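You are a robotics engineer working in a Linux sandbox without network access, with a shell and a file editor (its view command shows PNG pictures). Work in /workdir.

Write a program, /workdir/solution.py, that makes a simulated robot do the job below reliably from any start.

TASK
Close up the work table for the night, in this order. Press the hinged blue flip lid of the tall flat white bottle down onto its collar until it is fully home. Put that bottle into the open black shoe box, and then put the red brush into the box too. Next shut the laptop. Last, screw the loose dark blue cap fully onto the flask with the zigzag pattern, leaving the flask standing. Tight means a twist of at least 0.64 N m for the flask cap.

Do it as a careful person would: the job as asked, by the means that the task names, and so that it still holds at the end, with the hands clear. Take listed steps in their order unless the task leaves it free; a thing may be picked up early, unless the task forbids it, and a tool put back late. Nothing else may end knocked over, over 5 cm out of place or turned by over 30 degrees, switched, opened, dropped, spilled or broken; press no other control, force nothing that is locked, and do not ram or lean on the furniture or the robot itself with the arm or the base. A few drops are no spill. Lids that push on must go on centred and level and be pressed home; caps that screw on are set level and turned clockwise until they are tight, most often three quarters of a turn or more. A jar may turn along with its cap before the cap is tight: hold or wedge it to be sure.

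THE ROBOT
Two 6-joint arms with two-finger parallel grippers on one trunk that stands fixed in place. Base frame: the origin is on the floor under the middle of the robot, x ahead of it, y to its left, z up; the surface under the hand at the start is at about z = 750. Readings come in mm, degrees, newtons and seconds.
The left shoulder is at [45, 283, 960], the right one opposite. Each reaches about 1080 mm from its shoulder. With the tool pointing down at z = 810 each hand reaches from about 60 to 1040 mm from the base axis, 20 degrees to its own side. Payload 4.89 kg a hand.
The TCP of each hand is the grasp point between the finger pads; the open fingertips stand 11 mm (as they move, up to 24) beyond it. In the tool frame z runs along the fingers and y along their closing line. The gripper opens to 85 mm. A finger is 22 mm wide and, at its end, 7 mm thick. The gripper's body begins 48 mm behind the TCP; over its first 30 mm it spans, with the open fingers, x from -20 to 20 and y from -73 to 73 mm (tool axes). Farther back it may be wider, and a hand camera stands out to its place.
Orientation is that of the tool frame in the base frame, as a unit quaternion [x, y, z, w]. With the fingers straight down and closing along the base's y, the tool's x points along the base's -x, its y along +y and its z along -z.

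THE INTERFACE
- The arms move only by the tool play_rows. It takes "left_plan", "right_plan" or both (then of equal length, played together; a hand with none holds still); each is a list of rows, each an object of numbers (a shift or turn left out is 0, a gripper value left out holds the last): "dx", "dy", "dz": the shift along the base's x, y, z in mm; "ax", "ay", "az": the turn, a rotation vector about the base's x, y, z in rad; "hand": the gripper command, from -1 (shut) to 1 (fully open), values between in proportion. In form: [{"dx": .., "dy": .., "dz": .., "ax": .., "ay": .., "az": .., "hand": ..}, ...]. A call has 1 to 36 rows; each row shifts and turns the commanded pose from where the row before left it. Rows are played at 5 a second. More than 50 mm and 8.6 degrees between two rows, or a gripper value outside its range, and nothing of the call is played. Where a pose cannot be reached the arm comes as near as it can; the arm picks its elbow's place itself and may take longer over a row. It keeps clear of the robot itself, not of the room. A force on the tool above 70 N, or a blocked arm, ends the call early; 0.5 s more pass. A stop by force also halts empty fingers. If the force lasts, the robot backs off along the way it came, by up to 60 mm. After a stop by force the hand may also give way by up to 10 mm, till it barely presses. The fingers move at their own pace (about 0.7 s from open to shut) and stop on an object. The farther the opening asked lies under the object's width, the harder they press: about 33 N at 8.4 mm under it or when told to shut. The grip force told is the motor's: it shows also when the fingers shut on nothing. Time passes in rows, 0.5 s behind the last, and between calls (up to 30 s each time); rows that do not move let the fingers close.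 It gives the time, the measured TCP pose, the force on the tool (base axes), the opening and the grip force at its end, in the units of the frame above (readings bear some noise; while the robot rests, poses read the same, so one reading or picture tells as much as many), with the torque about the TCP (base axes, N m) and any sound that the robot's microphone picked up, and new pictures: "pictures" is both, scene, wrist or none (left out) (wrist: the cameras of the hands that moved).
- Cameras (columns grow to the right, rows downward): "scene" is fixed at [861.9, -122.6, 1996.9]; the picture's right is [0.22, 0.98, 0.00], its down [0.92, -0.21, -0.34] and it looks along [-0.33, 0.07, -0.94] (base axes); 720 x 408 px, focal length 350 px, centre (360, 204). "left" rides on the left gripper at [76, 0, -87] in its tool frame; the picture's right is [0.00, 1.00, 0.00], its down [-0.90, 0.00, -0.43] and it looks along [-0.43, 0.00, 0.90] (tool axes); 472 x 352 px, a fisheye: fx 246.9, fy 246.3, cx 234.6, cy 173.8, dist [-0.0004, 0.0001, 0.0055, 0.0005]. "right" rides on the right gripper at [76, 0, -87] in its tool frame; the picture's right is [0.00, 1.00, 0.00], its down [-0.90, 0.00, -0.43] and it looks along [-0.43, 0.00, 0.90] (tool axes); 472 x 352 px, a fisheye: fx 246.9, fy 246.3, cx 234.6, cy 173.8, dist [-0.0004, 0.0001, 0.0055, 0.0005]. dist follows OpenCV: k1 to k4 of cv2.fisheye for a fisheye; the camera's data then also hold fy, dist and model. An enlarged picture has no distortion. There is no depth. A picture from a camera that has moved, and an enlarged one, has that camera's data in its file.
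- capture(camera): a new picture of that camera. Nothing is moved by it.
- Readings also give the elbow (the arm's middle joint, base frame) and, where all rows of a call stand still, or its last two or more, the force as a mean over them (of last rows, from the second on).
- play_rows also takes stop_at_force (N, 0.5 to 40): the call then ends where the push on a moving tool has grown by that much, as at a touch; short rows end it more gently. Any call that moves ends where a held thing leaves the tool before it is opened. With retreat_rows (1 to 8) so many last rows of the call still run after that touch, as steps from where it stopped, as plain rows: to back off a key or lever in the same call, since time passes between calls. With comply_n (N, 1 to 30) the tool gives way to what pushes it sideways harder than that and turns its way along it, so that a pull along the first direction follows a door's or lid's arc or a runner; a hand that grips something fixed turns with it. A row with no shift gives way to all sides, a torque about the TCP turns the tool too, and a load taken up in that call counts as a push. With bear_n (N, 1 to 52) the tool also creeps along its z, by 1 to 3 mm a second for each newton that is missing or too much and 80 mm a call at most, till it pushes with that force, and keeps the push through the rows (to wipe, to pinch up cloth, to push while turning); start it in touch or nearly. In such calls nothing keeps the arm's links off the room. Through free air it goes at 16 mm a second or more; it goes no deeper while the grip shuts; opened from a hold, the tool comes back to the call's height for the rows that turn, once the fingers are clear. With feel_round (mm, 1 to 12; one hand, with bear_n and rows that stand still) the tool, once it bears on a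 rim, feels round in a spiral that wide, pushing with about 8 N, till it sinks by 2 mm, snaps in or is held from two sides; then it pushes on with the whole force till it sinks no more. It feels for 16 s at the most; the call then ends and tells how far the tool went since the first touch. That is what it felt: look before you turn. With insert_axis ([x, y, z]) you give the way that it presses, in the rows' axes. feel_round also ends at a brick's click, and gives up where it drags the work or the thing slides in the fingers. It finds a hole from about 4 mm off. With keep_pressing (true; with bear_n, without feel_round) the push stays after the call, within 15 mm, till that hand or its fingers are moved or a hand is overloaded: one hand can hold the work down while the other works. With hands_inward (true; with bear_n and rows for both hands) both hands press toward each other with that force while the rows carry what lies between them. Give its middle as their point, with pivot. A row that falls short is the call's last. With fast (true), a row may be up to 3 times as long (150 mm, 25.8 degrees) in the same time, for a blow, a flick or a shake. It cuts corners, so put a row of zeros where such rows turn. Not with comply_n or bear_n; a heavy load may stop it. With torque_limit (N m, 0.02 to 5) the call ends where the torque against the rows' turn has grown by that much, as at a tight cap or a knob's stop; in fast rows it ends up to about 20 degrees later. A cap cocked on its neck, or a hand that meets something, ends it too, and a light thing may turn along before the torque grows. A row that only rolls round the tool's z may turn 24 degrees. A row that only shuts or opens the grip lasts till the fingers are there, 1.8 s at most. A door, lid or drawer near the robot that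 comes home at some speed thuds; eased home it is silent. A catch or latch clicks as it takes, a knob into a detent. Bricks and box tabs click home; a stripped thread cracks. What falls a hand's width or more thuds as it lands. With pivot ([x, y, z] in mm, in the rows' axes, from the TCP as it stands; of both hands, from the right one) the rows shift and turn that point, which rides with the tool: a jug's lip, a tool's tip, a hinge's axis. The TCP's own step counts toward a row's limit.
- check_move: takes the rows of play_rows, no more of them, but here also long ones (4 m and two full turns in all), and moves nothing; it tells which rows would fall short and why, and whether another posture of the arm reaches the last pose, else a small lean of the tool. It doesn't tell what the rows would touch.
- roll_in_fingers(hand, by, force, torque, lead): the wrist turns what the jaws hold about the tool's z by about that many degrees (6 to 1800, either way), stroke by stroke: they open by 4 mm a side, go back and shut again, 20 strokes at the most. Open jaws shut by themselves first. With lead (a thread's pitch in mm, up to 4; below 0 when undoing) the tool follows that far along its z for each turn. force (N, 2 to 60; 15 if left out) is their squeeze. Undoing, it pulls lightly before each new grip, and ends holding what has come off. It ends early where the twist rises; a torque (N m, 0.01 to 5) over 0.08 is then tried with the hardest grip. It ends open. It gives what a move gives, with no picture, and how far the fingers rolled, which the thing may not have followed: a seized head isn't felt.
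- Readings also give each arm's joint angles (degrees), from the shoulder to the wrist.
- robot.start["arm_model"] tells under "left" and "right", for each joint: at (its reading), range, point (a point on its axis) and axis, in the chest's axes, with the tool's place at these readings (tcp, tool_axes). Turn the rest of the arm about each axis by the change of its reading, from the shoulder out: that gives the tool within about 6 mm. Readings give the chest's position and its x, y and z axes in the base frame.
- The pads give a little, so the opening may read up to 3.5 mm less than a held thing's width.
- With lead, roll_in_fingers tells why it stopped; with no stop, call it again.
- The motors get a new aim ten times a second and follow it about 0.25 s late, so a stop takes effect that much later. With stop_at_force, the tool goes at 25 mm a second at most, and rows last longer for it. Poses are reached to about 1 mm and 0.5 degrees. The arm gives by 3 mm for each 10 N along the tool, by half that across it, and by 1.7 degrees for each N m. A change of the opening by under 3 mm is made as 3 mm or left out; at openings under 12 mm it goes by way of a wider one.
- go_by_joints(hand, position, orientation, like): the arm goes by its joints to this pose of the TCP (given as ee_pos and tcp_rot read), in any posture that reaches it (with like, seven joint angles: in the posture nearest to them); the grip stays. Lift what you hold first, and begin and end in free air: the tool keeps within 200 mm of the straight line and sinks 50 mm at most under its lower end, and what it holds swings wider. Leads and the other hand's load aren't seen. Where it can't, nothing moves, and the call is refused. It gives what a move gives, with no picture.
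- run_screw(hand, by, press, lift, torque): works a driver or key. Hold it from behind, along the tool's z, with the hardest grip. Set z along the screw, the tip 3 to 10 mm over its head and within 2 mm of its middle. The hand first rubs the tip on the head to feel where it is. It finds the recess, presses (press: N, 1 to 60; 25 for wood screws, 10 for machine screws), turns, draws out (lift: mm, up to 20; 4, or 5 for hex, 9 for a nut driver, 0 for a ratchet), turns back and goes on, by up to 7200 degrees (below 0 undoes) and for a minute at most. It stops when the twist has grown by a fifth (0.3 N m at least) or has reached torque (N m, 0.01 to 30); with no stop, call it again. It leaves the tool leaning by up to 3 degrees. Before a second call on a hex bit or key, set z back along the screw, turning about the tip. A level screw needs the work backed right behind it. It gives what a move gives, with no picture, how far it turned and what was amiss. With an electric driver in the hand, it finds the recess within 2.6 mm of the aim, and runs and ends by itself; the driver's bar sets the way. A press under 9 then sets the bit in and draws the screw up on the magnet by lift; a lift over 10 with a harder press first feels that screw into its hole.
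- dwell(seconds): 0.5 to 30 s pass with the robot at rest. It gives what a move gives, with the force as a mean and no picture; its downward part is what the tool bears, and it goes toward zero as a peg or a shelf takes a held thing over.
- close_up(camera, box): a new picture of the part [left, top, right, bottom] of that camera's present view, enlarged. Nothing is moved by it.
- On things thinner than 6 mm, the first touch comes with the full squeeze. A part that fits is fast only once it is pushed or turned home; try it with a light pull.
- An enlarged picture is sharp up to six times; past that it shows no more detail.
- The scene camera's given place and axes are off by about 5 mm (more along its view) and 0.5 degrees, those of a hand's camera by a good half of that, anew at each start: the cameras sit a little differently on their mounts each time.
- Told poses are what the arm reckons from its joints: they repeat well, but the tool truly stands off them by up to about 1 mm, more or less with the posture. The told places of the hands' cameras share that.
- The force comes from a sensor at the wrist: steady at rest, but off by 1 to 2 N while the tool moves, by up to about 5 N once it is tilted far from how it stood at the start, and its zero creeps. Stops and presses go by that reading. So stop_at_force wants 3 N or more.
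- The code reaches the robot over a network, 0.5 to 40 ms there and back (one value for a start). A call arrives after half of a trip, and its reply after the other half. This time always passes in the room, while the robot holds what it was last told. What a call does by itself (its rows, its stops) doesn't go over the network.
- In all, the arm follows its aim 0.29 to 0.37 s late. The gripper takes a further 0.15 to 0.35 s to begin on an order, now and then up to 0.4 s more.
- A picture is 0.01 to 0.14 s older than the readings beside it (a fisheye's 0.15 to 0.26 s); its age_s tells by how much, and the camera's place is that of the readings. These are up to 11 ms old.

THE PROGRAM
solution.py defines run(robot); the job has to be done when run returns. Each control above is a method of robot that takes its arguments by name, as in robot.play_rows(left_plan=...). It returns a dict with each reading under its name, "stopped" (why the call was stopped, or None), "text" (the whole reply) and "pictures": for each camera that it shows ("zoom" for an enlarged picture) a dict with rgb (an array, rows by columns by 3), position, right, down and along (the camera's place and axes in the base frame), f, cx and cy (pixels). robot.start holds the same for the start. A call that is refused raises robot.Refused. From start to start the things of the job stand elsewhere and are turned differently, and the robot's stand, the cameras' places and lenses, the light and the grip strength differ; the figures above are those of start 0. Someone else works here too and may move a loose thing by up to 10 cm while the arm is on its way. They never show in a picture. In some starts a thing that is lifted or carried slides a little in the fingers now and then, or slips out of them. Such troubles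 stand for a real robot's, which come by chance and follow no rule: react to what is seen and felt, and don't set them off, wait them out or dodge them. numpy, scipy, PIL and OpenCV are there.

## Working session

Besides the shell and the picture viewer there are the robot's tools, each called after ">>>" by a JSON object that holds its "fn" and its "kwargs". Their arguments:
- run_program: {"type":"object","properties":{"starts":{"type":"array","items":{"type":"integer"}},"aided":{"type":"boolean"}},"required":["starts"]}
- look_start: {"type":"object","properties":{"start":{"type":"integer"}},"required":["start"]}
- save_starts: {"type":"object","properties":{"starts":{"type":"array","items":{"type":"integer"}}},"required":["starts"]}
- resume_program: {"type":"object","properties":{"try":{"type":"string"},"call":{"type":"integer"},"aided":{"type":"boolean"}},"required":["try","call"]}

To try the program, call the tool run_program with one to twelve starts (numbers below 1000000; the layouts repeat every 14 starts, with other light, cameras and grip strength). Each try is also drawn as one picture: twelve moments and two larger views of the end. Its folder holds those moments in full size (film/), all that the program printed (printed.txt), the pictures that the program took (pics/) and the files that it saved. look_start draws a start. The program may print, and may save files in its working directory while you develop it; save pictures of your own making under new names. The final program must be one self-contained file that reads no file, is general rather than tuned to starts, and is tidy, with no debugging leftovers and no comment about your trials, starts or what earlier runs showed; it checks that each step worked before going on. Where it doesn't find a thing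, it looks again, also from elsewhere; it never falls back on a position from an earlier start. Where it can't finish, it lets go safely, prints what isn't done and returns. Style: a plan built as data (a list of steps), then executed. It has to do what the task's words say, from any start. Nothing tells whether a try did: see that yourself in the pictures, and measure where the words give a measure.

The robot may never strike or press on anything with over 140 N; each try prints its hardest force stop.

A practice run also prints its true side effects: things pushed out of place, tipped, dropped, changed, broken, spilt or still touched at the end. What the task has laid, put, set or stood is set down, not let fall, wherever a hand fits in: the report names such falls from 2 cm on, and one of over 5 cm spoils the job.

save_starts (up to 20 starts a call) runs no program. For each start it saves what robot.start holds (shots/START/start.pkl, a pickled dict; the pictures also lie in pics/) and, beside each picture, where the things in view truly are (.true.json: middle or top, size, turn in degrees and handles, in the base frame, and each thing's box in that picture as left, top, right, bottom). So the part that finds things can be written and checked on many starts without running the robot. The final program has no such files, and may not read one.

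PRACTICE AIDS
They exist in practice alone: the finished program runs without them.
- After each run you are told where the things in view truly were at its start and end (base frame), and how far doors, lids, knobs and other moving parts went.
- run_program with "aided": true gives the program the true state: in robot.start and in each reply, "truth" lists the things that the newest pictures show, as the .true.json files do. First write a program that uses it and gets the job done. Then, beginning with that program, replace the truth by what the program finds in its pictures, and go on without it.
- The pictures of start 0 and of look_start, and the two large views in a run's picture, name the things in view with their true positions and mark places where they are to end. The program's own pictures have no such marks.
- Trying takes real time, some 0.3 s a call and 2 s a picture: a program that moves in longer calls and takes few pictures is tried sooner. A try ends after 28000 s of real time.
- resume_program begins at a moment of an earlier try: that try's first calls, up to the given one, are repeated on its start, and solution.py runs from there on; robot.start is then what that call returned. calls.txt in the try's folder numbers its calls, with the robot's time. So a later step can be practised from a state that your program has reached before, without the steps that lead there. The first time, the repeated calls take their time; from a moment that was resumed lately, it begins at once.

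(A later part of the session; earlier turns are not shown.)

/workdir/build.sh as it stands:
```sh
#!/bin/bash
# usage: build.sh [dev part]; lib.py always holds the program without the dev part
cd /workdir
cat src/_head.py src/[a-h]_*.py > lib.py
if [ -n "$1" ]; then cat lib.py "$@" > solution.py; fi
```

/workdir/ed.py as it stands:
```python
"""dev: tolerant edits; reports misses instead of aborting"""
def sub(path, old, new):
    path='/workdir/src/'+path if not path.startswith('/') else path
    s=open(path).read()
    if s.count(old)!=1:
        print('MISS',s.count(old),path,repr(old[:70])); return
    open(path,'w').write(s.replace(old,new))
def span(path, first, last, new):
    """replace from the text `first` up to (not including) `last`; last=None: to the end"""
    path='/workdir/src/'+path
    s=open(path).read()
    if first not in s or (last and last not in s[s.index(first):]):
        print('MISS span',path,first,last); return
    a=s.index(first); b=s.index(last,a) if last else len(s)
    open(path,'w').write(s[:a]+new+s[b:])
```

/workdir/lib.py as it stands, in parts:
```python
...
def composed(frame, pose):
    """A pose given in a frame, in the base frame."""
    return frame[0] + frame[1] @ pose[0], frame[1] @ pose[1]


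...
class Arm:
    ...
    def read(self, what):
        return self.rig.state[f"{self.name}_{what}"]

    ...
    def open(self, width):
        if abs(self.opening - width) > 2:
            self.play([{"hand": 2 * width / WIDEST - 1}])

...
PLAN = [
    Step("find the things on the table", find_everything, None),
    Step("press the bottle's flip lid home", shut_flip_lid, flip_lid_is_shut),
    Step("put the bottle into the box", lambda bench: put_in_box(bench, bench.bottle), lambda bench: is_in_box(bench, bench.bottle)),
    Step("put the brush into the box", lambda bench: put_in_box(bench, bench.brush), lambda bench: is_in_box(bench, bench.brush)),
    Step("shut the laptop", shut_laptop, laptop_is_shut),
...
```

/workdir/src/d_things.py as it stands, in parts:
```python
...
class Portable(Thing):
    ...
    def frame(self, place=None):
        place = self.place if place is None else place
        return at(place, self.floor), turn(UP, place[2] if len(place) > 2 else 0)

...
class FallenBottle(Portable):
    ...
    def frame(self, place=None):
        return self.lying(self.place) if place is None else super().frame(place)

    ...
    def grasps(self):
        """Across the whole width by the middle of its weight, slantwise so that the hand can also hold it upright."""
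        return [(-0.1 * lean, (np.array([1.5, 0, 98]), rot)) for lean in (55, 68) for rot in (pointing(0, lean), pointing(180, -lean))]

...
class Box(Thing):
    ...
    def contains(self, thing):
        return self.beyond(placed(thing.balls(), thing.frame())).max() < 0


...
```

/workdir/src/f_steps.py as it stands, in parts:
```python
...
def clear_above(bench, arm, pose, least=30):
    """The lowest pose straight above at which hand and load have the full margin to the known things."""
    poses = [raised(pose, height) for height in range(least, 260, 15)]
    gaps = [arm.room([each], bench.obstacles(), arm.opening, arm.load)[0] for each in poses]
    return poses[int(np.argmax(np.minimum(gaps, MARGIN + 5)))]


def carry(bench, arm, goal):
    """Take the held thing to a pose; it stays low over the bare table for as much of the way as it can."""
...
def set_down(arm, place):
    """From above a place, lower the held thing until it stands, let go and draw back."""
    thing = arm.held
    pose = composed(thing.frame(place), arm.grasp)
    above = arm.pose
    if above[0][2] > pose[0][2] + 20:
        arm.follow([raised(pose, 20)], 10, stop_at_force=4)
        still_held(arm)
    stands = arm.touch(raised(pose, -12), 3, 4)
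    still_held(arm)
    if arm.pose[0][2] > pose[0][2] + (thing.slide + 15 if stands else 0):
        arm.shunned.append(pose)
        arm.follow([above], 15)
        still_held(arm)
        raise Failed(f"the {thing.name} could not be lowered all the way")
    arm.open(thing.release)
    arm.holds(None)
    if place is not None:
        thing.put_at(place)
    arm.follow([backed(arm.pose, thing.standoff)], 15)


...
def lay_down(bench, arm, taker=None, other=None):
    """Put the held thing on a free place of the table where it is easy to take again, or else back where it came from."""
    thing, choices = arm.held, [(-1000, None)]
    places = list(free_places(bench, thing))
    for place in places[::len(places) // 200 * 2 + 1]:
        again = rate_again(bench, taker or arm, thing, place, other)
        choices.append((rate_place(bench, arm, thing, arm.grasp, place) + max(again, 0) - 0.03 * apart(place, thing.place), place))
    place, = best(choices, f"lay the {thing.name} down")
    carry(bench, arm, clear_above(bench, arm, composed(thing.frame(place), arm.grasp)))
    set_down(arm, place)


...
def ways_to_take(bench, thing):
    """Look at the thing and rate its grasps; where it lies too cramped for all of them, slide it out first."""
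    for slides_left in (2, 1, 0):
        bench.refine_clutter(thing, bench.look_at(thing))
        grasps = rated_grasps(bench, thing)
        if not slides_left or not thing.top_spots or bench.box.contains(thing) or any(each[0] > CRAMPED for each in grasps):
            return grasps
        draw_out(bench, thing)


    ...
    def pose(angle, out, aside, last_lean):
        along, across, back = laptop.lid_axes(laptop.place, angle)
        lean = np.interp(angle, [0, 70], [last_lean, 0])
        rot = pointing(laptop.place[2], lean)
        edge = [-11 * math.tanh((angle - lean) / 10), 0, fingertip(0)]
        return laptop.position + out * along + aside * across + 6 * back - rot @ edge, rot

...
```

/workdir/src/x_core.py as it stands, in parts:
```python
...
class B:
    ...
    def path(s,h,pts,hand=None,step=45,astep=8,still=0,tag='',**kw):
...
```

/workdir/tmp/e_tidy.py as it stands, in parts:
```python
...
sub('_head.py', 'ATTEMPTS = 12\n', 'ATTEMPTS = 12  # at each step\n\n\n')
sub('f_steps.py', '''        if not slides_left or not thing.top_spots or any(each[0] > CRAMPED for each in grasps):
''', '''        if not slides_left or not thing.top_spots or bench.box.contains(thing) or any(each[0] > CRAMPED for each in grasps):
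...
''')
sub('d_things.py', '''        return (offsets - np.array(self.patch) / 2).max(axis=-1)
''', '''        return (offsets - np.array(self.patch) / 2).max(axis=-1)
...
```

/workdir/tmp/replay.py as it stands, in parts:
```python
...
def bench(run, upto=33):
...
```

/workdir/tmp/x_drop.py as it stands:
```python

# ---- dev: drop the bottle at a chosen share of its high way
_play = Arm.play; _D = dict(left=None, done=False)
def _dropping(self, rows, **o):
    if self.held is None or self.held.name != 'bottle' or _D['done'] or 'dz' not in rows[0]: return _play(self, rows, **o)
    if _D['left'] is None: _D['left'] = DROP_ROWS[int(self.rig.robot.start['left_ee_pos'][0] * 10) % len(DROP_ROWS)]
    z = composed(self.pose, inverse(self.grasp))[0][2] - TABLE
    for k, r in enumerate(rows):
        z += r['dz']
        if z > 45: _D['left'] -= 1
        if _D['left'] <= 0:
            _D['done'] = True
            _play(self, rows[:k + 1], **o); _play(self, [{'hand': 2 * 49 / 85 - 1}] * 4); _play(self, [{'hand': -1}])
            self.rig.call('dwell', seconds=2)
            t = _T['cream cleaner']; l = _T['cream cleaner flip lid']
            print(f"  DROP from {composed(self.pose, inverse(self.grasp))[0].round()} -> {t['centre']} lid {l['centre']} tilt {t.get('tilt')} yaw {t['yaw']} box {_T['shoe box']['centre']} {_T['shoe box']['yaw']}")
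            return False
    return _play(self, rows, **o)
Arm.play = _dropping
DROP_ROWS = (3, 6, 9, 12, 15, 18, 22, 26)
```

>>> {"fn": "run_program", "kwargs": {"starts": [0,1,2,3,4,5,6,7,8,11,12,23], "aided": true}}

```text
start 0: the program ran to its end; ended at 261 s after 149 calls; force stops 0; side effects: cream cleaner was dropped, not set down; picture: runs/049_start0/film.png
truly, at the start (base frame, mm): cream cleaner flip lid middle [360.0, 52.0, 974.0], turned to 110.0 degrees (shut 0.0, open 150.0); cream cleaner middle [385.0, 35.0, 853.0], turned 56.0 degrees; shoe box middle [456.0, 375.0, 808.0], turned -173.0 degrees; red sole brush middle [726.0, 9.0, 770.0], turned 79.0 degrees; laptop lid middle [777.0, 268.0, 866.0], turned to 111.0 degrees (shut 0.0, open 111.0); zigzag-patterned flask middle [522.0, -465.0, 850.0], turned 49.0 degrees; foam cleaner pump middle [696.0, 77.0, 908.0], slid to -0.0 (shut 0.0, open 13.0); flask cap middle [500.0, -350.0, 761.0], turned 90.0 degrees; pump collar middle [700.0, 79.0, 823.0], turned -60.0 degrees; stiff nylon shoe brush middle [725.0, -408.0, 768.0], turned 99.0 degrees; narrow detail brush middle [732.0, -327.0, 755.0], turned 107.0 degrees
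truly, at the end (base frame, mm): cream cleaner flip lid middle [499.0, 13.0, 773.0], turned to 0.0 degrees (shut 0.0, open 150.0); cream cleaner middle [430.0, 96.0, 773.0], turned 40.0 degrees; shoe box middle [456.0, 375.0, 808.0], turned -173.0 degrees; red sole brush middle [726.0, 9.0, 770.0], turned 79.0 degrees; laptop lid middle [777.0, 268.0, 866.0], turned to 111.0 degrees (shut 0.0, open 111.0); zigzag-patterned flask middle [522.0, -465.0, 850.0], turned 49.0 degrees; foam cleaner pump middle [696.0, 77.0, 908.0], slid to -0.0 (shut 0.0, open 13.0); pump collar middle [700.0, 79.0, 823.0], turned -60.0 degrees; foam cleaner bottle middle [700.0, 79.0, 812.0], turned -60.0 degrees; steel bowl middle [737.0, -143.0, 798.0], turned 90.0 degrees
truly, parts that move: cream cleaner flip lid turns from 0 (shut) to 150 (open) degrees: 110 at the start, -0 to 110 on the way, 0 at the end; laptop lid turns from 0 (shut) to 111 (open) degrees: 111 at the start, 111 to 111 on the way, 111 at the end; foam cleaner pump slides from 0 (shut) to 13 (open) mm: -0 at the start, -0 to -0 on the way, -0 at the end; laptop tab key slides from 0 (shut) to 2 (open) mm: -0 at the start, -0 to -0 on the way, -0 at the end; laptop caps key slides from 0 (shut) to 2 (open) mm: -0 at the start, -0 to -0 on the way, -0 at the end; laptop shift key slides from 0 (shut) to 2 (open) mm: -0 at the start, -0 to -0 on the way, -0 at the end; laptop ctrl key slides from 0 (shut) to 2 (open) mm: -0 at the start, -0 to -0 on the way, -0 at the end; laptop space key slides from 0 (shut) to 2 (open) mm: -0 at the start, -0 to -0 on the way, -0 at the end
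1. find the things on the table
2. press the bottle's flip lid home
  the flip lid was pressed down to +0.4 mm from home
3. drop
  DROP from [397. 245. 973.] -> [430.0, 96.0, 773.0] lid [499.0, 13.0, 773.0] tilt 90 yaw 40.0 box [456.0, 375.0, 808.0] -173.0
  the bottle slipped out of the fingers
  views 3
Done.

start 1: the program ran to its end; ended at 226 s after 128 calls; force stops 0; side effects: cream cleaner is still touched; picture: runs/049_start1/film.png
truly, at the start (base frame, mm): cream cleaner flip lid middle [514.0, 150.0, 974.0], turned to 110.0 degrees (shut 0.0, open 150.0); cream cleaner middle [543.0, 141.0, 853.0], turned 74.0 degrees; shoe box middle [435.0, 434.0, 808.0], turned -165.0 degrees; red sole brush middle [676.0, 9.0, 770.0], turned 78.0 degrees; laptop lid middle [728.0, 268.0, 866.0], turned to 111.0 degrees (shut 0.0, open 111.0); zigzag-patterned flask middle [453.0, -151.0, 850.0], turned 52.0 degrees; foam cleaner pump middle [646.0, 77.0, 908.0], slid to -0.0 (shut 0.0, open 13.0); pump collar middle [650.0, 79.0, 823.0], turned -60.0 degrees; steel bowl middle [687.0, -144.0, 798.0], turned 90.0 degrees
truly, at the end (base frame, mm): cream cleaner flip lid middle [553.0, 179.0, 960.0], turned to -0.0 degrees (shut 0.0, open 150.0); cream cleaner middle [553.0, 179.0, 853.0], turned 78.0 degrees; shoe box middle [435.0, 434.0, 808.0], turned -165.0 degrees; red sole brush middle [676.0, 9.0, 770.0], turned 78.0 degrees; laptop lid middle [728.0, 268.0, 866.0], turned to 111.0 degrees (shut 0.0, open 111.0); zigzag-patterned flask middle [453.0, -151.0, 850.0], turned 52.0 degrees; foam cleaner pump middle [646.0, 77.0, 908.0], slid to -0.0 (shut 0.0, open 13.0); pump collar middle [650.0, 79.0, 823.0], turned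 -60.0 degrees; foam cleaner bottle middle [650.0, 79.0, 812.0], turned -60.0 degrees; laptop esc key middle [769.0, 120.0, 765.0], slid to -0.0 (shut 0.0, open 2.0); laptop f one key middle [774.0, 138.0, 765.0], slid to -0.0 (shut 0.0, open 2.0); laptop f two key middle [779.0, 156.0, 765.0], slid to -0.0 (shut 0.0, open 2.0); laptop f three key middle [784.0, 174.0, 765.0], slid to -0.0 (shut 0.0, open 2.0); laptop f four key middle [789.0, 192.0, 765.0], slid to -0.0 (shut 0.0, open 2.0); laptop grave key middle [784.0, 115.0, 765.0], slid to -0.0 (shut 0.0, open 2.0); laptop one key middle [789.0, 134.0, 765.0], slid to -0.0 (shut 0.0, open 2.0)
truly, parts that move: cream cleaner flip lid turns from 0 (shut) to 150 (open) degrees: 110 at the start, -0 to 110 on the way, -0 at the end; laptop lid turns from 0 (shut) to 111 (open) degrees: 111 at the start, 111 to 111 on the way, 111 at the end; foam cleaner pump slides from 0 (shut) to 13 (open) mm: -0 at the start, -0 to -0 on the way, -0 at the end; tongue of the black right trainer turns from 0 (shut) to 50 (open) degrees: -0 at the start, -0 to -0 on the way, -0 at the end; tongue of the black left trainer turns from 0 (shut) to 50 (open) degrees: -0 at the start, -0 to -0 on the way, -0 at the end; laptop esc key slides from 0 (shut) to 2 (open) mm: -0 at the start, -0 to -0 on the way, -0 at the end; laptop f one key slides from 0 (shut) to 2 (open) mm: -0 at the start, -0 to -0 on the way, -0 at the end; laptop f two key slides from 0 (shut) to 2 (open) mm: -0 at the start, -0 to -0 on the way, -0 at the end
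1. find the things on the table
2. press the bottle's flip lid home
  the flip lid was pressed down to -0.1 mm from home
3. drop
  DROP from [553. 179. 802.] -> [553.0, 179.0, 853.0] lid [553.0, 179.0, 960.0] tilt 0 yaw 78.0 box [435.0, 434.0, 808.0] -165.0
  the left arm was stopped on its way
  views 3
Done.

start 2: the program ran to its end; ended at 244 s after 147 calls; force stops 0; side effects: none; picture: runs/049_start2/film.png
truly, at the start (base frame, mm): cream cleaner flip lid middle [496.0, -111.0, 974.0], turned to 110.0 degrees (shut 0.0, open 150.0); cream cleaner middle [488.0, -140.0, 853.0], turned -15.0 degrees; shoe box middle [509.0, 306.0, 808.0], turned -146.0 degrees; red sole brush middle [676.0, 9.0, 770.0], turned 78.0 degrees; laptop lid middle [728.0, 268.0, 866.0], turned to 111.0 degrees (shut 0.0, open 111.0); zigzag-patterned flask middle [412.0, -243.0, 850.0], turned -95.0 degrees; foam cleaner pump middle [646.0, 77.0, 908.0], slid to -0.0 (shut 0.0, open 13.0); pump collar middle [650.0, 79.0, 823.0], turned -60.0 degrees; foam cleaner bottle middle [650.0, 79.0, 812.0], turned -60.0 degrees; laptop grave key middle [784.0, 115.0, 765.0], slid to -0.0 (shut 0.0, open 2.0); laptop one key middle [789.0, 134.0, 765.0], slid to -0.0 (shut 0.0, open 2.0); long-handled scouring brush middle [832.0, 38.0, 767.0], turned 83.0 degrees; laptop two key middle [794.0, 152.0, 765.0], slid to -0.0 (shut 0.0, open 2.0)
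truly, at the end (base frame, mm): cream cleaner flip lid middle [252.0, 7.0, 772.0], turned to -0.0 degrees (shut 0.0, open 150.0); cream cleaner middle [358.0, 28.0, 773.0], turned -79.0 degrees; shoe box middle [509.0, 306.0, 808.0], turned -146.0 degrees; red sole brush middle [676.0, 9.0, 770.0], turned 78.0 degrees; laptop lid middle [728.0, 268.0, 866.0], turned to 111.0 degrees (shut 0.0, open 111.0); zigzag-patterned flask middle [412.0, -243.0, 850.0], turned -95.0 degrees; foam cleaner pump middle [646.0, 77.0, 908.0], slid to -0.0 (shut 0.0, open 13.0); pump collar middle [650.0, 79.0, 823.0], turned -60.0 degrees; foam cleaner bottle middle [650.0, 79.0, 812.0], turned -60.0 degrees; steel bowl middle [687.0, -144.0, 798.0], turned 90.0 degrees
truly, parts that move: cream cleaner flip lid turns from 0 (shut) to 150 (open) degrees: 110 at the start, -0 to 110 on the way, -0 at the end; laptop lid turns from 0 (shut) to 111 (open) degrees: 111 at the start, 111 to 111 on the way, 111 at the end; foam cleaner pump slides from 0 (shut) to 13 (open) mm: -0 at the start, -0 to -0 on the way, -0 at the end; laptop grave key slides from 0 (shut) to 2 (open) mm: -0 at the start, -0 to -0 on the way, -0 at the end; laptop one key slides from 0 (shut) to 2 (open) mm: -0 at the start, -0 to -0 on the way, -0 at the end; laptop two key slides from 0 (shut) to 2 (open) mm: -0 at the start, -0 to -0 on the way, -0 at the end; laptop three key slides from 0 (shut) to 2 (open) mm: -0 at the start, -0 to -0 on the way, -0 at the end; laptop tab key slides from 0 (shut) to 2 (open) mm: -0 at the start, -0 to -0 on the way, -0 at the end
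1. find the things on the table
2. press the bottle's flip lid home
  the flip lid was pressed down to +0.0 mm from home
3. drop
  DROP from [483.  88. 972.] -> [358.0, 28.0, 773.0] lid [252.0, 7.0, 772.0] tilt 90 yaw -79.0 box [509.0, 306.0, 808.0] -146.0
  the bottle slipped out of the fingers
  views 3
Done.

start 3: the program ran to its end; ended at 251 s after 147 calls; force stops 0; side effects: none; picture: runs/049_start3/film.png
truly, at the start (base frame, mm): cream cleaner flip lid middle [499.0, -155.0, 974.0], turned to 110.0 degrees (shut 0.0, open 150.0); cream cleaner middle [471.0, -168.0, 853.0], turned -66.0 degrees; shoe box middle [433.0, 177.0, 808.0], turned -104.0 degrees; red sole brush middle [676.0, 9.0, 770.0], turned 79.0 degrees; laptop lid middle [727.0, 268.0, 866.0], turned to 111.0 degrees (shut 0.0, open 111.0); zigzag-patterned flask middle [345.0, -115.0, 850.0], turned -172.0 degrees; foam cleaner pump middle [646.0, 77.0, 908.0], slid to -0.0 (shut 0.0, open 13.0); pump collar middle [650.0, 79.0, 823.0], turned -60.0 degrees; foam cleaner bottle middle [650.0, 79.0, 812.0], turned -60.0 degrees; stiff nylon shoe brush middle [675.0, -408.0, 768.0], turned 99.0 degrees; narrow detail brush middle [682.0, -327.0, 755.0], turned 107.0 degrees; steel bowl middle [687.0, -143.0, 798.0], turned 90.0 degrees; tongue of the black left trainer middle [698.0, -581.0, 838.0], turned to -0.0 degrees (shut 0.0, open 50.0); horsehair shoe brush middle [671.0, -476.0, 772.0], turned 99.0 degrees; flask cap middle [450.0, -350.0, 761.0], turned 90.0 degrees
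truly, at the end (base frame, mm): cream cleaner flip lid middle [429.0, 48.0, 964.0], turned to -0.0 degrees (shut 0.0, open 150.0); cream cleaner middle [429.0, 48.0, 857.0], turned -16.0 degrees; shoe box middle [431.0, 160.0, 808.0], turned -107.0 degrees; red sole brush middle [676.0, 9.0, 770.0], turned 79.0 degrees; laptop lid middle [727.0, 268.0, 866.0], turned to 111.0 degrees (shut 0.0, open 111.0); zigzag-patterned flask middle [345.0, -115.0, 850.0], turned -172.0 degrees; foam cleaner pump middle [646.0, 77.0, 908.0], slid to -0.0 (shut 0.0, open 13.0); pump collar middle [650.0, 79.0, 823.0], turned -60.0 degrees; foam cleaner bottle middle [650.0, 79.0, 812.0], turned -60.0 degrees; steel bowl middle [687.0, -143.0, 798.0], turned 90.0 degrees; long-handled scouring brush middle [832.0, 39.0, 767.0], turned 83.0 degrees
truly, parts that move: cream cleaner flip lid turns from 0 (shut) to 150 (open) degrees: 110 at the start, -0 to 110 on the way, -0 at the end; laptop lid turns from 0 (shut) to 111 (open) degrees: 111 at the start, 111 to 111 on the way, 111 at the end; foam cleaner pump slides from 0 (shut) to 13 (open) mm: -0 at the start, -0 to -0 on the way, -0 at the end; tongue of the black left trainer turns from 0 (shut) to 50 (open) degrees: -0 at the start, -0 to -0 on the way, -0 at the end; laptop esc key slides from 0 (shut) to 2 (open) mm: -0 at the start, -0 to -0 on the way, -0 at the end; laptop f one key slides from 0 (shut) to 2 (open) mm: -0 at the start, -0 to -0 on the way, -0 at the end; laptop f two key slides from 0 (shut) to 2 (open) mm: -0 at the start, -0 to -0 on the way, -0 at the end; laptop grave key slides from 0 (shut) to 2 (open) mm: -0 at the start, -0 to -0 on the way, -0 at the end
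1. find the things on the table
2. press the bottle's flip lid home
  the flip lid was pressed down to -0.1 mm from home
3. drop
  DROP from [424.  45. 973.] -> [429.0, 48.0, 857.0] lid [429.0, 48.0, 964.0] tilt 0 yaw -16.0 box [431.0, 160.0, 808.0] -107.0
  the bottle slipped out of the fingers
  views 3
Done.

start 4: the program ran to its end; ended at 235 s after 144 calls; force stops 0; side effects: cream cleaner was dropped, not set down; picture: runs/049_start4/film.png
truly, at the start (base frame, mm): cream cleaner flip lid middle [431.0, 110.0, 974.0], turned to 110.0 degrees (shut 0.0, open 150.0); cream cleaner middle [431.0, 79.0, 853.0], turned -1.0 degrees; shoe box middle [429.0, 289.0, 808.0], turned 103.0 degrees; red sole brush middle [676.0, 59.0, 770.0], turned 79.0 degrees; laptop lid middle [727.0, 318.0, 866.0], turned to 111.0 degrees (shut 0.0, open 111.0); zigzag-patterned flask middle [436.0, -89.0, 850.0], turned -26.0 degrees; foam cleaner pump middle [646.0, 127.0, 908.0], slid to -0.0 (shut 0.0, open 13.0); pump collar middle [650.0, 129.0, 823.0], turned -60.0 degrees; foam cleaner bottle middle [650.0, 129.0, 812.0], turned -60.0 degrees
truly, at the end (base frame, mm): cream cleaner flip lid middle [550.0, -115.0, 773.0], turned to 0.0 degrees (shut 0.0, open 150.0); cream cleaner middle [501.0, -19.0, 773.0], turned 27.0 degrees; shoe box middle [429.0, 289.0, 808.0], turned 103.0 degrees; red sole brush middle [676.0, 59.0, 770.0], turned 79.0 degrees; laptop lid middle [727.0, 318.0, 866.0], turned to 111.0 degrees (shut 0.0, open 111.0); zigzag-patterned flask middle [436.0, -89.0, 850.0], turned -26.0 degrees; foam cleaner pump middle [646.0, 127.0, 908.0], slid to -0.0 (shut 0.0, open 13.0); pump collar middle [650.0,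 129.0, 823.0], turned -60.0 degrees; foam cleaner bottle middle [650.0, 129.0, 812.0], turned -60.0 degrees; steel bowl middle [695.0, -98.0, 798.0], turned 94.0 degrees; flask cap middle [450.0, -300.0, 761.0], turned 90.0 degrees; long-handled scouring brush middle [832.0, 89.0, 767.0], turned 83.0 degrees; narrow detail brush middle [682.0, -277.0, 755.0], turned 107.0 degrees; laptop esc key middle [768.0, 170.0, 765.0], slid to -0.0 (shut 0.0, open 2.0); laptop grave key middle [784.0, 166.0, 765.0], slid to -0.0 (shut 0.0, open 2.0); laptop f one key middle [773.0, 188.0, 765.0], slid to -0.0 (shut 0.0, open 2.0)
truly, parts that move: cream cleaner flip lid turns from 0 (shut) to 150 (open) degrees: 110 at the start, -0 to 110 on the way, 0 at the end; laptop lid turns from 0 (shut) to 111 (open) degrees: 111 at the start, 111 to 111 on the way, 111 at the end; foam cleaner pump slides from 0 (shut) to 13 (open) mm: -0 at the start, -0 to -0 on the way, -0 at the end; tongue of the black right trainer turns from 0 (shut) to 50 (open) degrees: -0 at the start, -0 to -0 on the way, -0 at the end; tongue of the black left trainer turns from 0 (shut) to 50 (open) degrees: -0 at the start, -0 to -0 on the way, -0 at the end; laptop esc key slides from 0 (shut) to 2 (open) mm: -0 at the start, -0 to -0 on the way, -0 at the end; laptop f one key slides from 0 (shut) to 2 (open) mm: -0 at the start, -0 to -0 on the way, -0 at the end; laptop grave key slides from 0 (shut) to 2 (open) mm: -0 at the start, -0 to -0 on the way, -0 at the end
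1. find the things on the table
2. press the bottle's flip lid home
  the flip lid was pressed down to +0.1 mm from home
3. drop
  DROP from [442. 116. 980.] -> [501.0, -19.0, 773.0] lid [550.0, -115.0, 773.0] tilt 90 yaw 27.0 box [429.0, 289.0, 808.0] 103.0
  the bottle slipped out of the fingers
  views 3
Done.

start 5: the program ran to its end; ended at 234 s after 146 calls; force stops 0; side effects: none; picture: runs/049_start5/film.png
truly, at the start (base frame, mm): cream cleaner flip lid middle [389.0, -5.0, 974.0], turned to 110.0 degrees (shut 0.0, open 150.0); cream cleaner middle [415.0, 11.0, 853.0], turned 121.0 degrees; shoe box middle [397.0, 332.0, 808.0], turned -172.0 degrees; red sole brush middle [676.0, 9.0, 770.0], turned 78.0 degrees; laptop lid middle [728.0, 268.0, 866.0], turned to 111.0 degrees (shut 0.0, open 111.0); zigzag-patterned flask middle [376.0, -235.0, 850.0], turned -119.0 degrees; foam cleaner pump middle [646.0, 77.0, 908.0], slid to -0.0 (shut 0.0, open 13.0); pump collar middle [650.0, 79.0, 823.0], turned -60.0 degrees; steel bowl middle [687.0, -144.0, 798.0], turned 90.0 degrees; foam cleaner bottle middle [650.0, 79.0, 812.0], turned -60.0 degrees; flask cap middle [450.0, -350.0, 761.0], turned 90.0 degrees; narrow detail brush middle [682.0, -327.0, 755.0], turned 107.0 degrees
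truly, at the end (base frame, mm): cream cleaner flip lid middle [601.0, 244.0, 773.0], turned to -0.0 degrees (shut 0.0, open 150.0); cream cleaner middle [498.0, 216.0, 773.0], turned 105.0 degrees; shoe box middle [398.0, 340.0, 808.0], turned -170.0 degrees; red sole brush middle [676.0, 9.0, 770.0], turned 78.0 degrees; laptop lid middle [728.0, 268.0, 866.0], turned to 111.0 degrees (shut 0.0, open 111.0); zigzag-patterned flask middle [376.0, -235.0, 850.0], turned -119.0 degrees; foam cleaner pump middle [646.0, 77.0, 908.0], slid to -0.0 (shut 0.0, open 13.0); pump collar middle [650.0, 79.0, 823.0], turned -60.0 degrees; foam cleaner bottle middle [650.0, 79.0, 812.0], turned -60.0 degrees; laptop f three key middle [784.0, 174.0, 765.0], slid to -0.0 (shut 0.0, open 2.0); laptop f five key middle [794.0, 211.0, 765.0], slid to -0.0 (shut 0.0, open 2.0); laptop one key middle [789.0, 134.0, 765.0], slid to -0.0 (shut 0.0, open 2.0); laptop f six key middle [799.0, 229.0, 765.0], slid to -0.0 (shut 0.0, open 2.0); laptop grave key middle [784.0, 115.0, 765.0], slid to -0.0 (shut 0.0, open 2.0); laptop two key middle [794.0, 152.0, 765.0], slid to -0.0 (shut 0.0, open 2.0); laptop three key middle [799.0, 170.0, 765.0], slid to -0.0 (shut 0.0, open 2.0)
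truly, parts that move: cream cleaner flip lid turns from 0 (shut) to 150 (open) degrees: 110 at the start, -0 to 110 on the way, -0 at the end; laptop lid turns from 0 (shut) to 111 (open) degrees: 111 at the start, 111 to 111 on the way, 111 at the end; foam cleaner pump slides from 0 (shut) to 13 (open) mm: -0 at the start, -0 to -0 on the way, -0 at the end; tongue of the black right trainer turns from 0 (shut) to 50 (open) degrees: -0 at the start, -0 to -0 on the way, -0 at the end; tongue of the black left trainer turns from 0 (shut) to 50 (open) degrees: -0 at the start, -0 to -0 on the way, -0 at the end; laptop grave key slides from 0 (shut) to 2 (open) mm: -0 at the start, -0 to -0 on the way, -0 at the end; laptop one key slides from 0 (shut) to 2 (open) mm: -0 at the start, -0 to -0 on the way, -0 at the end; laptop f three key slides from 0 (shut) to 2 (open) mm: -0 at the start, -0 to -0 on the way, -0 at the end
1. find the things on the table
2. press the bottle's flip lid home
  the flip lid was pressed down to +0.2 mm from home
3. drop
  DROP from [380. 185. 972.] -> [498.0, 216.0, 773.0] lid [601.0, 244.0, 773.0] tilt 90 yaw 105.0 box [398.0, 340.0, 808.0] -170.0
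  the bottle slipped out of the fingers
  views 3
Done.

start 6: the program ran to its end; ended at 265 s after 146 calls; force stops 0; side effects: none; picture: runs/049_start6/film.png
truly, at the start (base frame, mm): cream cleaner flip lid middle [504.0, -11.0, 974.0], turned to 110.0 degrees (shut 0.0, open 150.0); cream cleaner middle [534.0, -11.0, 853.0], turned 90.0 degrees; shoe box middle [596.0, 355.0, 808.0], turned 90.0 degrees; red sole brush middle [676.0, -41.0, 770.0], turned 78.0 degrees; laptop lid middle [728.0, 218.0, 866.0], turned to 111.0 degrees (shut 0.0, open 111.0); zigzag-patterned flask middle [392.0, -107.0, 850.0], turned -31.0 degrees; foam cleaner pump middle [646.0, 27.0, 908.0], slid to -0.0 (shut 0.0, open 13.0); pump collar middle [650.0, 29.0, 823.0], turned -60.0 degrees; steel bowl middle [687.0, -194.0, 798.0], turned 90.0 degrees
truly, at the end (base frame, mm): cream cleaner flip lid middle [535.0, -12.0, 960.0], turned to -0.0 degrees (shut 0.0, open 150.0); cream cleaner middle [535.0, -12.0, 853.0], turned 92.0 degrees; shoe box middle [596.0, 355.0, 808.0], turned 90.0 degrees; red sole brush middle [676.0, -41.0, 770.0], turned 78.0 degrees; laptop lid middle [728.0, 218.0, 866.0], turned to 111.0 degrees (shut 0.0, open 111.0); zigzag-patterned flask middle [392.0, -107.0, 850.0], turned -31.0 degrees; foam cleaner pump middle [646.0, 27.0, 908.0], slid to -0.0 (shut 0.0, open 13.0); pump collar middle [650.0, 29.0, 823.0], turned -60.0 degrees; foam cleaner bottle middle [650.0, 29.0, 812.0], turned -60.0 degrees; steel bowl middle [687.0, -194.0, 798.0], turned 90.0 degrees; long-handled scouring brush middle [832.0, -12.0, 767.0], turned 83.0 degrees; laptop esc key middle [769.0, 70.0, 765.0], slid to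 -0.0 (shut 0.0, open 2.0); laptop f one key middle [774.0, 88.0, 765.0], slid to -0.0 (shut 0.0, open 2.0); laptop grave key middle [784.0, 65.0, 765.0], slid to -0.0 (shut 0.0, open 2.0); laptop f two key middle [779.0, 106.0, 765.0], slid to -0.0 (shut 0.0, open 2.0); laptop one key middle [789.0, 84.0, 765.0], slid to -0.0 (shut 0.0, open 2.0)
truly, parts that move: cream cleaner flip lid turns from 0 (shut) to 150 (open) degrees: 110 at the start, -0 to 110 on the way, -0 at the end; laptop lid turns from 0 (shut) to 111 (open) degrees: 111 at the start, 111 to 111 on the way, 111 at the end; foam cleaner pump slides from 0 (shut) to 13 (open) mm: -0 at the start, -0 to -0 on the way, -0 at the end; tongue of the black right trainer turns from 0 (shut) to 50 (open) degrees: -0 at the start, -0 to -0 on the way, -0 at the end; laptop grave key slides from 0 (shut) to 2 (open) mm: -0 at the start, -0 to -0 on the way, -0 at the end; laptop tab key slides from 0 (shut) to 2 (open) mm: -0 at the start, -0 to -0 on the way, -0 at the end; tongue of the black left trainer turns from 0 (shut) to 50 (open) degrees: -0 at the start, -0 to -0 on the way, -0 at the end; laptop one key slides from 0 (shut) to 2 (open) mm: -0 at the start, -0 to -0 on the way, -0 at the end
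1. find the things on the table
2. press the bottle's flip lid home
  the flip lid was pressed down to +0.5 mm from home
3. drop
  the bottle slipped out of the fingers
  views 3
Done.

start 7: the program ran to its end; ended at 226 s after 146 calls; force stops 0; side effects: none; picture: runs/049_start7/film.png
truly, at the start (base frame, mm): cream cleaner flip lid middle [309.0, 92.0, 974.0], turned to 110.0 degrees (shut 0.0, open 150.0); cream cleaner middle [339.0, 94.0, 853.0], turned 93.0 degrees; shoe box middle [398.0, 338.0, 808.0], turned -44.0 degrees; red sole brush middle [676.0, 9.0, 770.0], turned 78.0 degrees; laptop lid middle [728.0, 268.0, 866.0], turned to 111.0 degrees (shut 0.0, open 111.0); zigzag-patterned flask middle [470.0, -91.0, 850.0], turned -54.0 degrees; foam cleaner pump middle [646.0, 77.0, 908.0], slid to -0.0 (shut 0.0, open 13.0); steel bowl middle [687.0, -144.0, 798.0], turned 90.0 degrees; pump collar middle [650.0, 79.0, 823.0], turned -60.0 degrees
truly, at the end (base frame, mm): cream cleaner flip lid middle [521.0, 265.0, 777.0], turned to 0.0 degrees (shut 0.0, open 150.0); cream cleaner middle [414.0, 272.0, 777.0], turned 86.0 degrees; shoe box middle [379.0, 302.0, 808.0], turned -44.0 degrees; red sole brush middle [676.0, 9.0, 770.0], turned 78.0 degrees; laptop lid middle [728.0, 268.0, 866.0], turned to 111.0 degrees (shut 0.0, open 111.0); zigzag-patterned flask middle [470.0, -91.0, 850.0], turned -54.0 degrees; foam cleaner pump middle [646.0, 77.0, 908.0], slid to -0.0 (shut 0.0, open 13.0); pump collar middle [650.0, 79.0, 823.0], turned -60.0 degrees; foam cleaner bottle middle [650.0, 79.0, 812.0], turned -60.0 degrees
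truly, parts that move: cream cleaner flip lid turns from 0 (shut) to 150 (open) degrees: 110 at the start, -0 to 110 on the way, 0 at the end; laptop lid turns from 0 (shut) to 111 (open) degrees: 111 at the start, 111 to 111 on the way, 111 at the end; foam cleaner pump slides from 0 (shut) to 13 (open) mm: -0 at the start, -0 to -0 on the way, -0 at the end; tongue of the black right trainer turns from 0 (shut) to 50 (open) degrees: -0 at the start, -0 to -0 on the way, -0 at the end; tongue of the black left trainer turns from 0 (shut) to 50 (open) degrees: -0 at the start, -0 to -0 on the way, -0 at the end; laptop esc key slides from 0 (shut) to 2 (open) mm: -0 at the start, -0 to -0 on the way, -0 at the end; laptop f one key slides from 0 (shut) to 2 (open) mm: -0 at the start, -0 to -0 on the way, -0 at the end; laptop f two key slides from 0 (shut) to 2 (open) mm: -0 at the start, -0 to -0 on the way, -0 at the end
1. find the things on the table
2. press the bottle's flip lid home
  the flip lid was pressed down to +0.1 mm from home
3. drop
  DROP from [369. 270. 972.] -> [414.0, 272.0, 777.0] lid [521.0, 265.0, 777.0] tilt 90 yaw 86.0 box [379.0, 302.0, 808.0] -44.0
  the bottle slipped out of the fingers
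  views 3
Done.

start 8: the program ran to its end; ended at 285 s after 152 calls; force stops 0; side effects: none; picture: runs/049_start8/film.png
truly, at the start (base frame, mm): cream cleaner flip lid middle [545.0, -30.0, 974.0], turned to 110.0 degrees (shut 0.0, open 150.0); cream cleaner middle [570.0, -13.0, 853.0], turned 123.0 degrees; shoe box middle [538.0, 328.0, 808.0], turned 130.0 degrees; red sole brush middle [726.0, 9.0, 770.0], turned 78.0 degrees; laptop lid middle [778.0, 268.0, 866.0], turned to 111.0 degrees (shut 0.0, open 111.0); zigzag-patterned flask middle [434.0, -146.0, 850.0], turned -143.0 degrees; foam cleaner pump middle [696.0, 77.0, 908.0], slid to -0.0 (shut 0.0, open 13.0); pump collar middle [700.0, 79.0, 823.0], turned -60.0 degrees
truly, at the end (base frame, mm): cream cleaner flip lid middle [559.0, 247.0, 964.0], turned to -0.0 degrees (shut 0.0, open 150.0); cream cleaner middle [559.0, 247.0, 857.0], turned 75.0 degrees; shoe box middle [538.0, 328.0, 808.0], turned 130.0 degrees; red sole brush middle [726.0, 9.0, 770.0], turned 78.0 degrees; laptop lid middle [778.0, 268.0, 866.0], turned to 111.0 degrees (shut 0.0, open 111.0); zigzag-patterned flask middle [434.0, -146.0, 850.0], turned -143.0 degrees; foam cleaner pump middle [696.0, 77.0, 908.0], slid to -0.0 (shut 0.0, open 13.0); pump collar middle [700.0, 79.0, 823.0], turned -60.0 degrees; foam cleaner bottle middle [700.0, 79.0, 812.0], turned -60.0 degrees; laptop three key middle [849.0, 170.0, 765.0], slid to -0.0 (shut 0.0, open 2.0); laptop four key middle [854.0, 188.0, 765.0], slid to -0.0 (shut 0.0, open 2.0); laptop two key middle [844.0, 152.0, 765.0], slid to -0.0 (shut 0.0, open 2.0); laptop five key middle [859.0, 206.0, 765.0], slid to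 -0.0 (shut 0.0, open 2.0); laptop one key middle [839.0, 134.0, 765.0], slid to -0.0 (shut 0.0, open 2.0); laptop six key middle [864.0, 224.0, 765.0], slid to -0.0 (shut 0.0, open 2.0); laptop grave key middle [834.0, 115.0, 765.0], slid to -0.0 (shut 0.0, open 2.0)
truly, parts that move: cream cleaner flip lid turns from 0 (shut) to 150 (open) degrees: 110 at the start, -0 to 110 on the way, -0 at the end; laptop lid turns from 0 (shut) to 111 (open) degrees: 111 at the start, 111 to 111 on the way, 111 at the end; foam cleaner pump slides from 0 (shut) to 13 (open) mm: -0 at the start, -0 to -0 on the way, -0 at the end; tongue of the black right trainer turns from 0 (shut) to 50 (open) degrees: -0 at the start, -0 to -0 on the way, -0 at the end; tongue of the black left trainer turns from 0 (shut) to 50 (open) degrees: -0 at the start, -0 to -0 on the way, -0 at the end; laptop two key slides from 0 (shut) to 2 (open) mm: -0 at the start, -0 to -0 on the way, -0 at the end; laptop three key slides from 0 (shut) to 2 (open) mm: -0 at the start, -0 to -0 on the way, -0 at the end; laptop tab key slides from 0 (shut) to 2 (open) mm: -0 at the start, -0 to -0 on the way, -0 at the end
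1. find the things on the table
2. press the bottle's flip lid home
  the flip lid was pressed down to -0.1 mm from home
3. drop
  DROP from [558. 247. 973.] -> [559.0, 247.0, 857.0] lid [559.0, 247.0, 964.0] tilt 0 yaw 75.0 box [538.0, 328.0, 808.0] 130.0
  the bottle slipped out of the fingers
  views 3
Done.

start 11: the program ran to its end; ended at 253 s after 148 calls; force stops 0; side effects: none; picture: runs/049_start11/film.png
truly, at the start (base frame, mm): cream cleaner flip lid middle [481.0, -114.0, 974.0], turned to 110.0 degrees (shut 0.0, open 150.0); cream cleaner middle [463.0, -139.0, 853.0], turned -36.0 degrees; shoe box middle [497.0, 350.0, 808.0], turned -56.0 degrees; red sole brush middle [618.0, 124.0, 770.0], turned 97.0 degrees; laptop lid middle [778.0, 218.0, 866.0], turned to 111.0 degrees (shut 0.0, open 111.0); zigzag-patterned flask middle [467.0, -489.0, 850.0], turned -102.0 degrees; foam cleaner pump middle [696.0, 27.0, 908.0], slid to -0.0 (shut 0.0, open 13.0); pump collar middle [700.0, 29.0, 823.0], turned -60.0 degrees; foam cleaner bottle middle [700.0, 29.0, 812.0], turned -60.0 degrees
truly, at the end (base frame, mm): cream cleaner flip lid middle [509.0, -202.0, 773.0], turned to 0.0 degrees (shut 0.0, open 150.0); cream cleaner middle [524.0, -96.0, 773.0], turned -8.0 degrees; shoe box middle [497.0, 350.0, 808.0], turned -56.0 degrees; red sole brush middle [618.0, 124.0, 770.0], turned 97.0 degrees; laptop lid middle [778.0, 218.0, 866.0], turned to 111.0 degrees (shut 0.0, open 111.0); zigzag-patterned flask middle [467.0, -489.0, 850.0], turned -102.0 degrees; foam cleaner pump middle [696.0, 27.0, 908.0], slid to -0.0 (shut 0.0, open 13.0); pump collar middle [700.0, 29.0, 823.0], turned -60.0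 degrees; foam cleaner bottle middle [700.0, 29.0, 812.0], turned -60.0 degrees; steel bowl middle [737.0, -194.0, 798.0], turned 90.0 degrees; flask cap middle [500.0, -400.0, 761.0], turned 90.0 degrees; long-handled scouring brush middle [882.0, -12.0, 767.0], turned 83.0 degrees; laptop esc key middle [819.0, 70.0, 765.0], slid to -0.0 (shut 0.0, open 2.0); laptop grave key middle [834.0, 65.0, 765.0], slid to -0.0 (shut 0.0, open 2.0); laptop f one key middle [824.0, 88.0, 765.0], slid to -0.0 (shut 0.0, open 2.0); narrow detail brush middle [732.0, -377.0, 755.0], turned 107.0 degrees
truly, parts that move: cream cleaner flip lid turns from 0 (shut) to 150 (open) degrees: 110 at the start, -0 to 110 on the way, 0 at the end; laptop lid turns from 0 (shut) to 111 (open) degrees: 111 at the start, 111 to 111 on the way, 111 at the end; foam cleaner pump slides from 0 (shut) to 13 (open) mm: -0 at the start, -0 to -0 on the way, -0 at the end; laptop tab key slides from 0 (shut) to 2 (open) mm: -0 at the start, -0 to -0 on the way, -0 at the end; laptop caps key slides from 0 (shut) to 2 (open) mm: -0 at the start, -0 to -0 on the way, -0 at the end; laptop shift key slides from 0 (shut) to 2 (open) mm: -0 at the start, -0 to -0 on the way, -0 at the end; laptop space key slides from 0 (shut) to 2 (open) mm: -0 at the start, -0 to -0 on the way, -0 at the end; laptop two key slides from 0 (shut) to 2 (open) mm: -0 at the start, -0 to -0 on the way, -0 at the end
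1. find the things on the table
2. press the bottle's flip lid home
  the flip lid was pressed down to +0.0 mm from home
3. drop
  DROP from [542.  32. 972.] -> [524.0, -96.0, 773.0] lid [509.0, -202.0, 773.0] tilt 90 yaw -8.0 box [497.0, 350.0, 808.0] -56.0
  the bottle slipped out of the fingers
  views 3
Done.

start 12: the program ran to its end; ended at 241 s after 146 calls; force stops 0; side effects: none; picture: runs/049_start12/film.png
truly, at the start (base frame, mm): cream cleaner flip lid middle [328.0, -4.0, 974.0], turned to 110.0 degrees (shut 0.0, open 150.0); cream cleaner middle [345.0, 21.0, 853.0], turned 146.0 degrees; shoe box middle [505.0, 381.0, 808.0], turned 146.0 degrees; red sole brush middle [676.0, 9.0, 770.0], turned 78.0 degrees; laptop lid middle [728.0, 268.0, 866.0], turned to 111.0 degrees (shut 0.0, open 111.0); zigzag-patterned flask middle [515.0, -148.0, 850.0], turned 91.0 degrees; foam cleaner pump middle [646.0, 77.0, 908.0], slid to -0.0 (shut 0.0, open 13.0); pump collar middle [650.0, 79.0, 823.0], turned -60.0 degrees; steel bowl middle [687.0, -144.0, 798.0], turned 90.0 degrees; foam cleaner bottle middle [650.0, 79.0, 812.0], turned -60.0 degrees
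truly, at the end (base frame, mm): cream cleaner flip lid middle [429.0, 417.0, 964.0], turned to -0.0 degrees (shut 0.0, open 150.0); cream cleaner middle [429.0, 417.0, 857.0], turned -128.0 degrees; shoe box middle [505.0, 381.0, 808.0], turned 146.0 degrees; red sole brush middle [676.0, 9.0, 770.0], turned 78.0 degrees; laptop lid middle [728.0, 268.0, 866.0], turned to 111.0 degrees (shut 0.0, open 111.0); zigzag-patterned flask middle [515.0, -148.0, 850.0], turned 91.0 degrees; foam cleaner pump middle [646.0, 77.0, 908.0], slid to -0.0 (shut 0.0, open 13.0)
truly, parts that move: cream cleaner flip lid turns from 0 (shut) to 150 (open) degrees: 110 at the start, -0 to 110 on the way, -0 at the end; laptop lid turns from 0 (shut) to 111 (open) degrees: 111 at the start, 111 to 111 on the way, 111 at the end; foam cleaner pump slides from 0 (shut) to 13 (open) mm: -0 at the start, -0 to -0 on the way, -0 at the end; tongue of the black right trainer turns from 0 (shut) to 50 (open) degrees: -0 at the start, -0 to -0 on the way, -0 at the end; tongue of the black left trainer turns from 0 (shut) to 50 (open) degrees: -0 at the start, -0 to -0 on the way, -0 at the end; laptop grave key slides from 0 (shut) to 2 (open) mm: -0 at the start, -0 to -0 on the way, -0 at the end; laptop one key slides from 0 (shut) to 2 (open) mm: -0 at the start, -0 to -0 on the way, -0 at the end; laptop two key slides from 0 (shut) to 2 (open) mm: -0 at the start, -0 to -0 on the way, -0 at the end
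1. find the things on the table
2. press the bottle's flip lid home
  the flip lid was pressed down to +0.2 mm from home
3. drop
  DROP from [431. 417. 973.] -> [429.0, 417.0, 857.0] lid [429.0, 417.0, 964.0] tilt 0 yaw -128.0 box [505.0, 381.0, 808.0] 146.0
  the bottle slipped out of the fingers
  views 3
Done.

start 23: the program ran to its end; ended at 237 s after 146 calls; force stops 0; side effects: none; picture: runs/049_start23/film.png
truly, at the start (base frame, mm): cream cleaner flip lid middle [325.0, 116.0, 974.0], turned to 110.0 degrees (shut 0.0, open 150.0); cream cleaner middle [296.0, 125.0, 853.0], turned -107.0 degrees; shoe box middle [529.0, 395.0, 808.0], turned 167.0 degrees; red sole brush middle [676.0, 59.0, 770.0], turned 78.0 degrees; laptop lid middle [728.0, 318.0, 866.0], turned to 111.0 degrees (shut 0.0, open 111.0); zigzag-patterned flask middle [474.0, -95.0, 850.0], turned -126.0 degrees; foam cleaner pump middle [646.0, 127.0, 908.0], slid to -0.0 (shut 0.0, open 13.0); pump collar middle [650.0, 129.0, 823.0], turned -60.0 degrees
truly, at the end (base frame, mm): cream cleaner flip lid middle [393.0, 256.0, 960.0], turned to -0.0 degrees (shut 0.0, open 150.0); cream cleaner middle [393.0, 256.0, 853.0], turned -15.0 degrees; shoe box middle [529.0, 395.0, 808.0], turned 167.0 degrees; red sole brush middle [676.0, 59.0, 770.0], turned 78.0 degrees; laptop lid middle [728.0, 318.0, 866.0], turned to 111.0 degrees (shut 0.0, open 111.0); zigzag-patterned flask middle [474.0, -95.0, 850.0], turned -126.0 degrees; foam cleaner pump middle [646.0, 127.0, 908.0], slid to -0.0 (shut 0.0, open 13.0); pump collar middle [650.0, 129.0, 823.0], turned -60.0 degrees; foam cleaner bottle middle [650.0, 129.0, 812.0], turned -60.0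 degrees
truly, parts that move: cream cleaner flip lid turns from 0 (shut) to 150 (open) degrees: 110 at the start, -0 to 110 on the way, -0 at the end; laptop lid turns from 0 (shut) to 111 (open) degrees: 111 at the start, 111 to 111 on the way, 111 at the end; foam cleaner pump slides from 0 (shut) to 13 (open) mm: -0 at the start, -0 to -0 on the way, -0 at the end; tongue of the black right trainer turns from 0 (shut) to 50 (open) degrees: -0 at the start, -0 to -0 on the way, -0 at the end; tongue of the black left trainer turns from 0 (shut) to 50 (open) degrees: -0 at the start, -0 to -0 on the way, -0 at the end; laptop grave key slides from 0 (shut) to 2 (open) mm: -0 at the start, -0 to -0 on the way, -0 at the end; laptop one key slides from 0 (shut) to 2 (open) mm: -0 at the start, -0 to -0 on the way, -0 at the end; laptop tab key slides from 0 (shut) to 2 (open) mm: -0 at the start, -0 to -0 on the way, -0 at the end
1. find the things on the table
2. press the bottle's flip lid home
  the flip lid was pressed down to -0.4 mm from home
3. drop
  DROP from [395. 257. 855.] -> [395.0, 266.0, 854.0] lid [398.0, 276.0, 961.0] tilt 6 yaw -15.0 box [529.0, 395.0, 808.0] 167.0
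  the bottle slipped out of the fingers
  views 3
Done.
```

```bash
cd /workdir; cat > tmp/e.py <<'EOF'
from ed import *
sub('f_steps.py', '''    carry(bench, arm, clear_above(bench, arm, composed(thing.frame(place), arm.grasp)))
    set_down(arm, place)''', '''    pose = composed(thing.frame(place), arm.grasp)
    carry(bench, arm, clear_above(bench, arm, pose, int(np.clip(arm.pose[0][2] - pose[0][2], 30, thing.slide + 15))))
    set_down(arm, place)''')
sub('f_steps.py', ' or bench.box.contains(thing) or any(', ' or any(')
sub('d_things.py', 'for lean in (55, 68) for rot', 'for lean in (55, 68, 80) for rot')
EOF
python3 -c "import sys; sys.path.insert(0,'.'); exec(open('tmp/e.py').read())"
cat > tmp/x_short.py <<'EOF'
ATTEMPTS = 5
PLAN[3:-1] = []
EOF
./build.sh src/dev.py tmp/x_drop.py tmp/x_short.py
```

```text
(no output)
```

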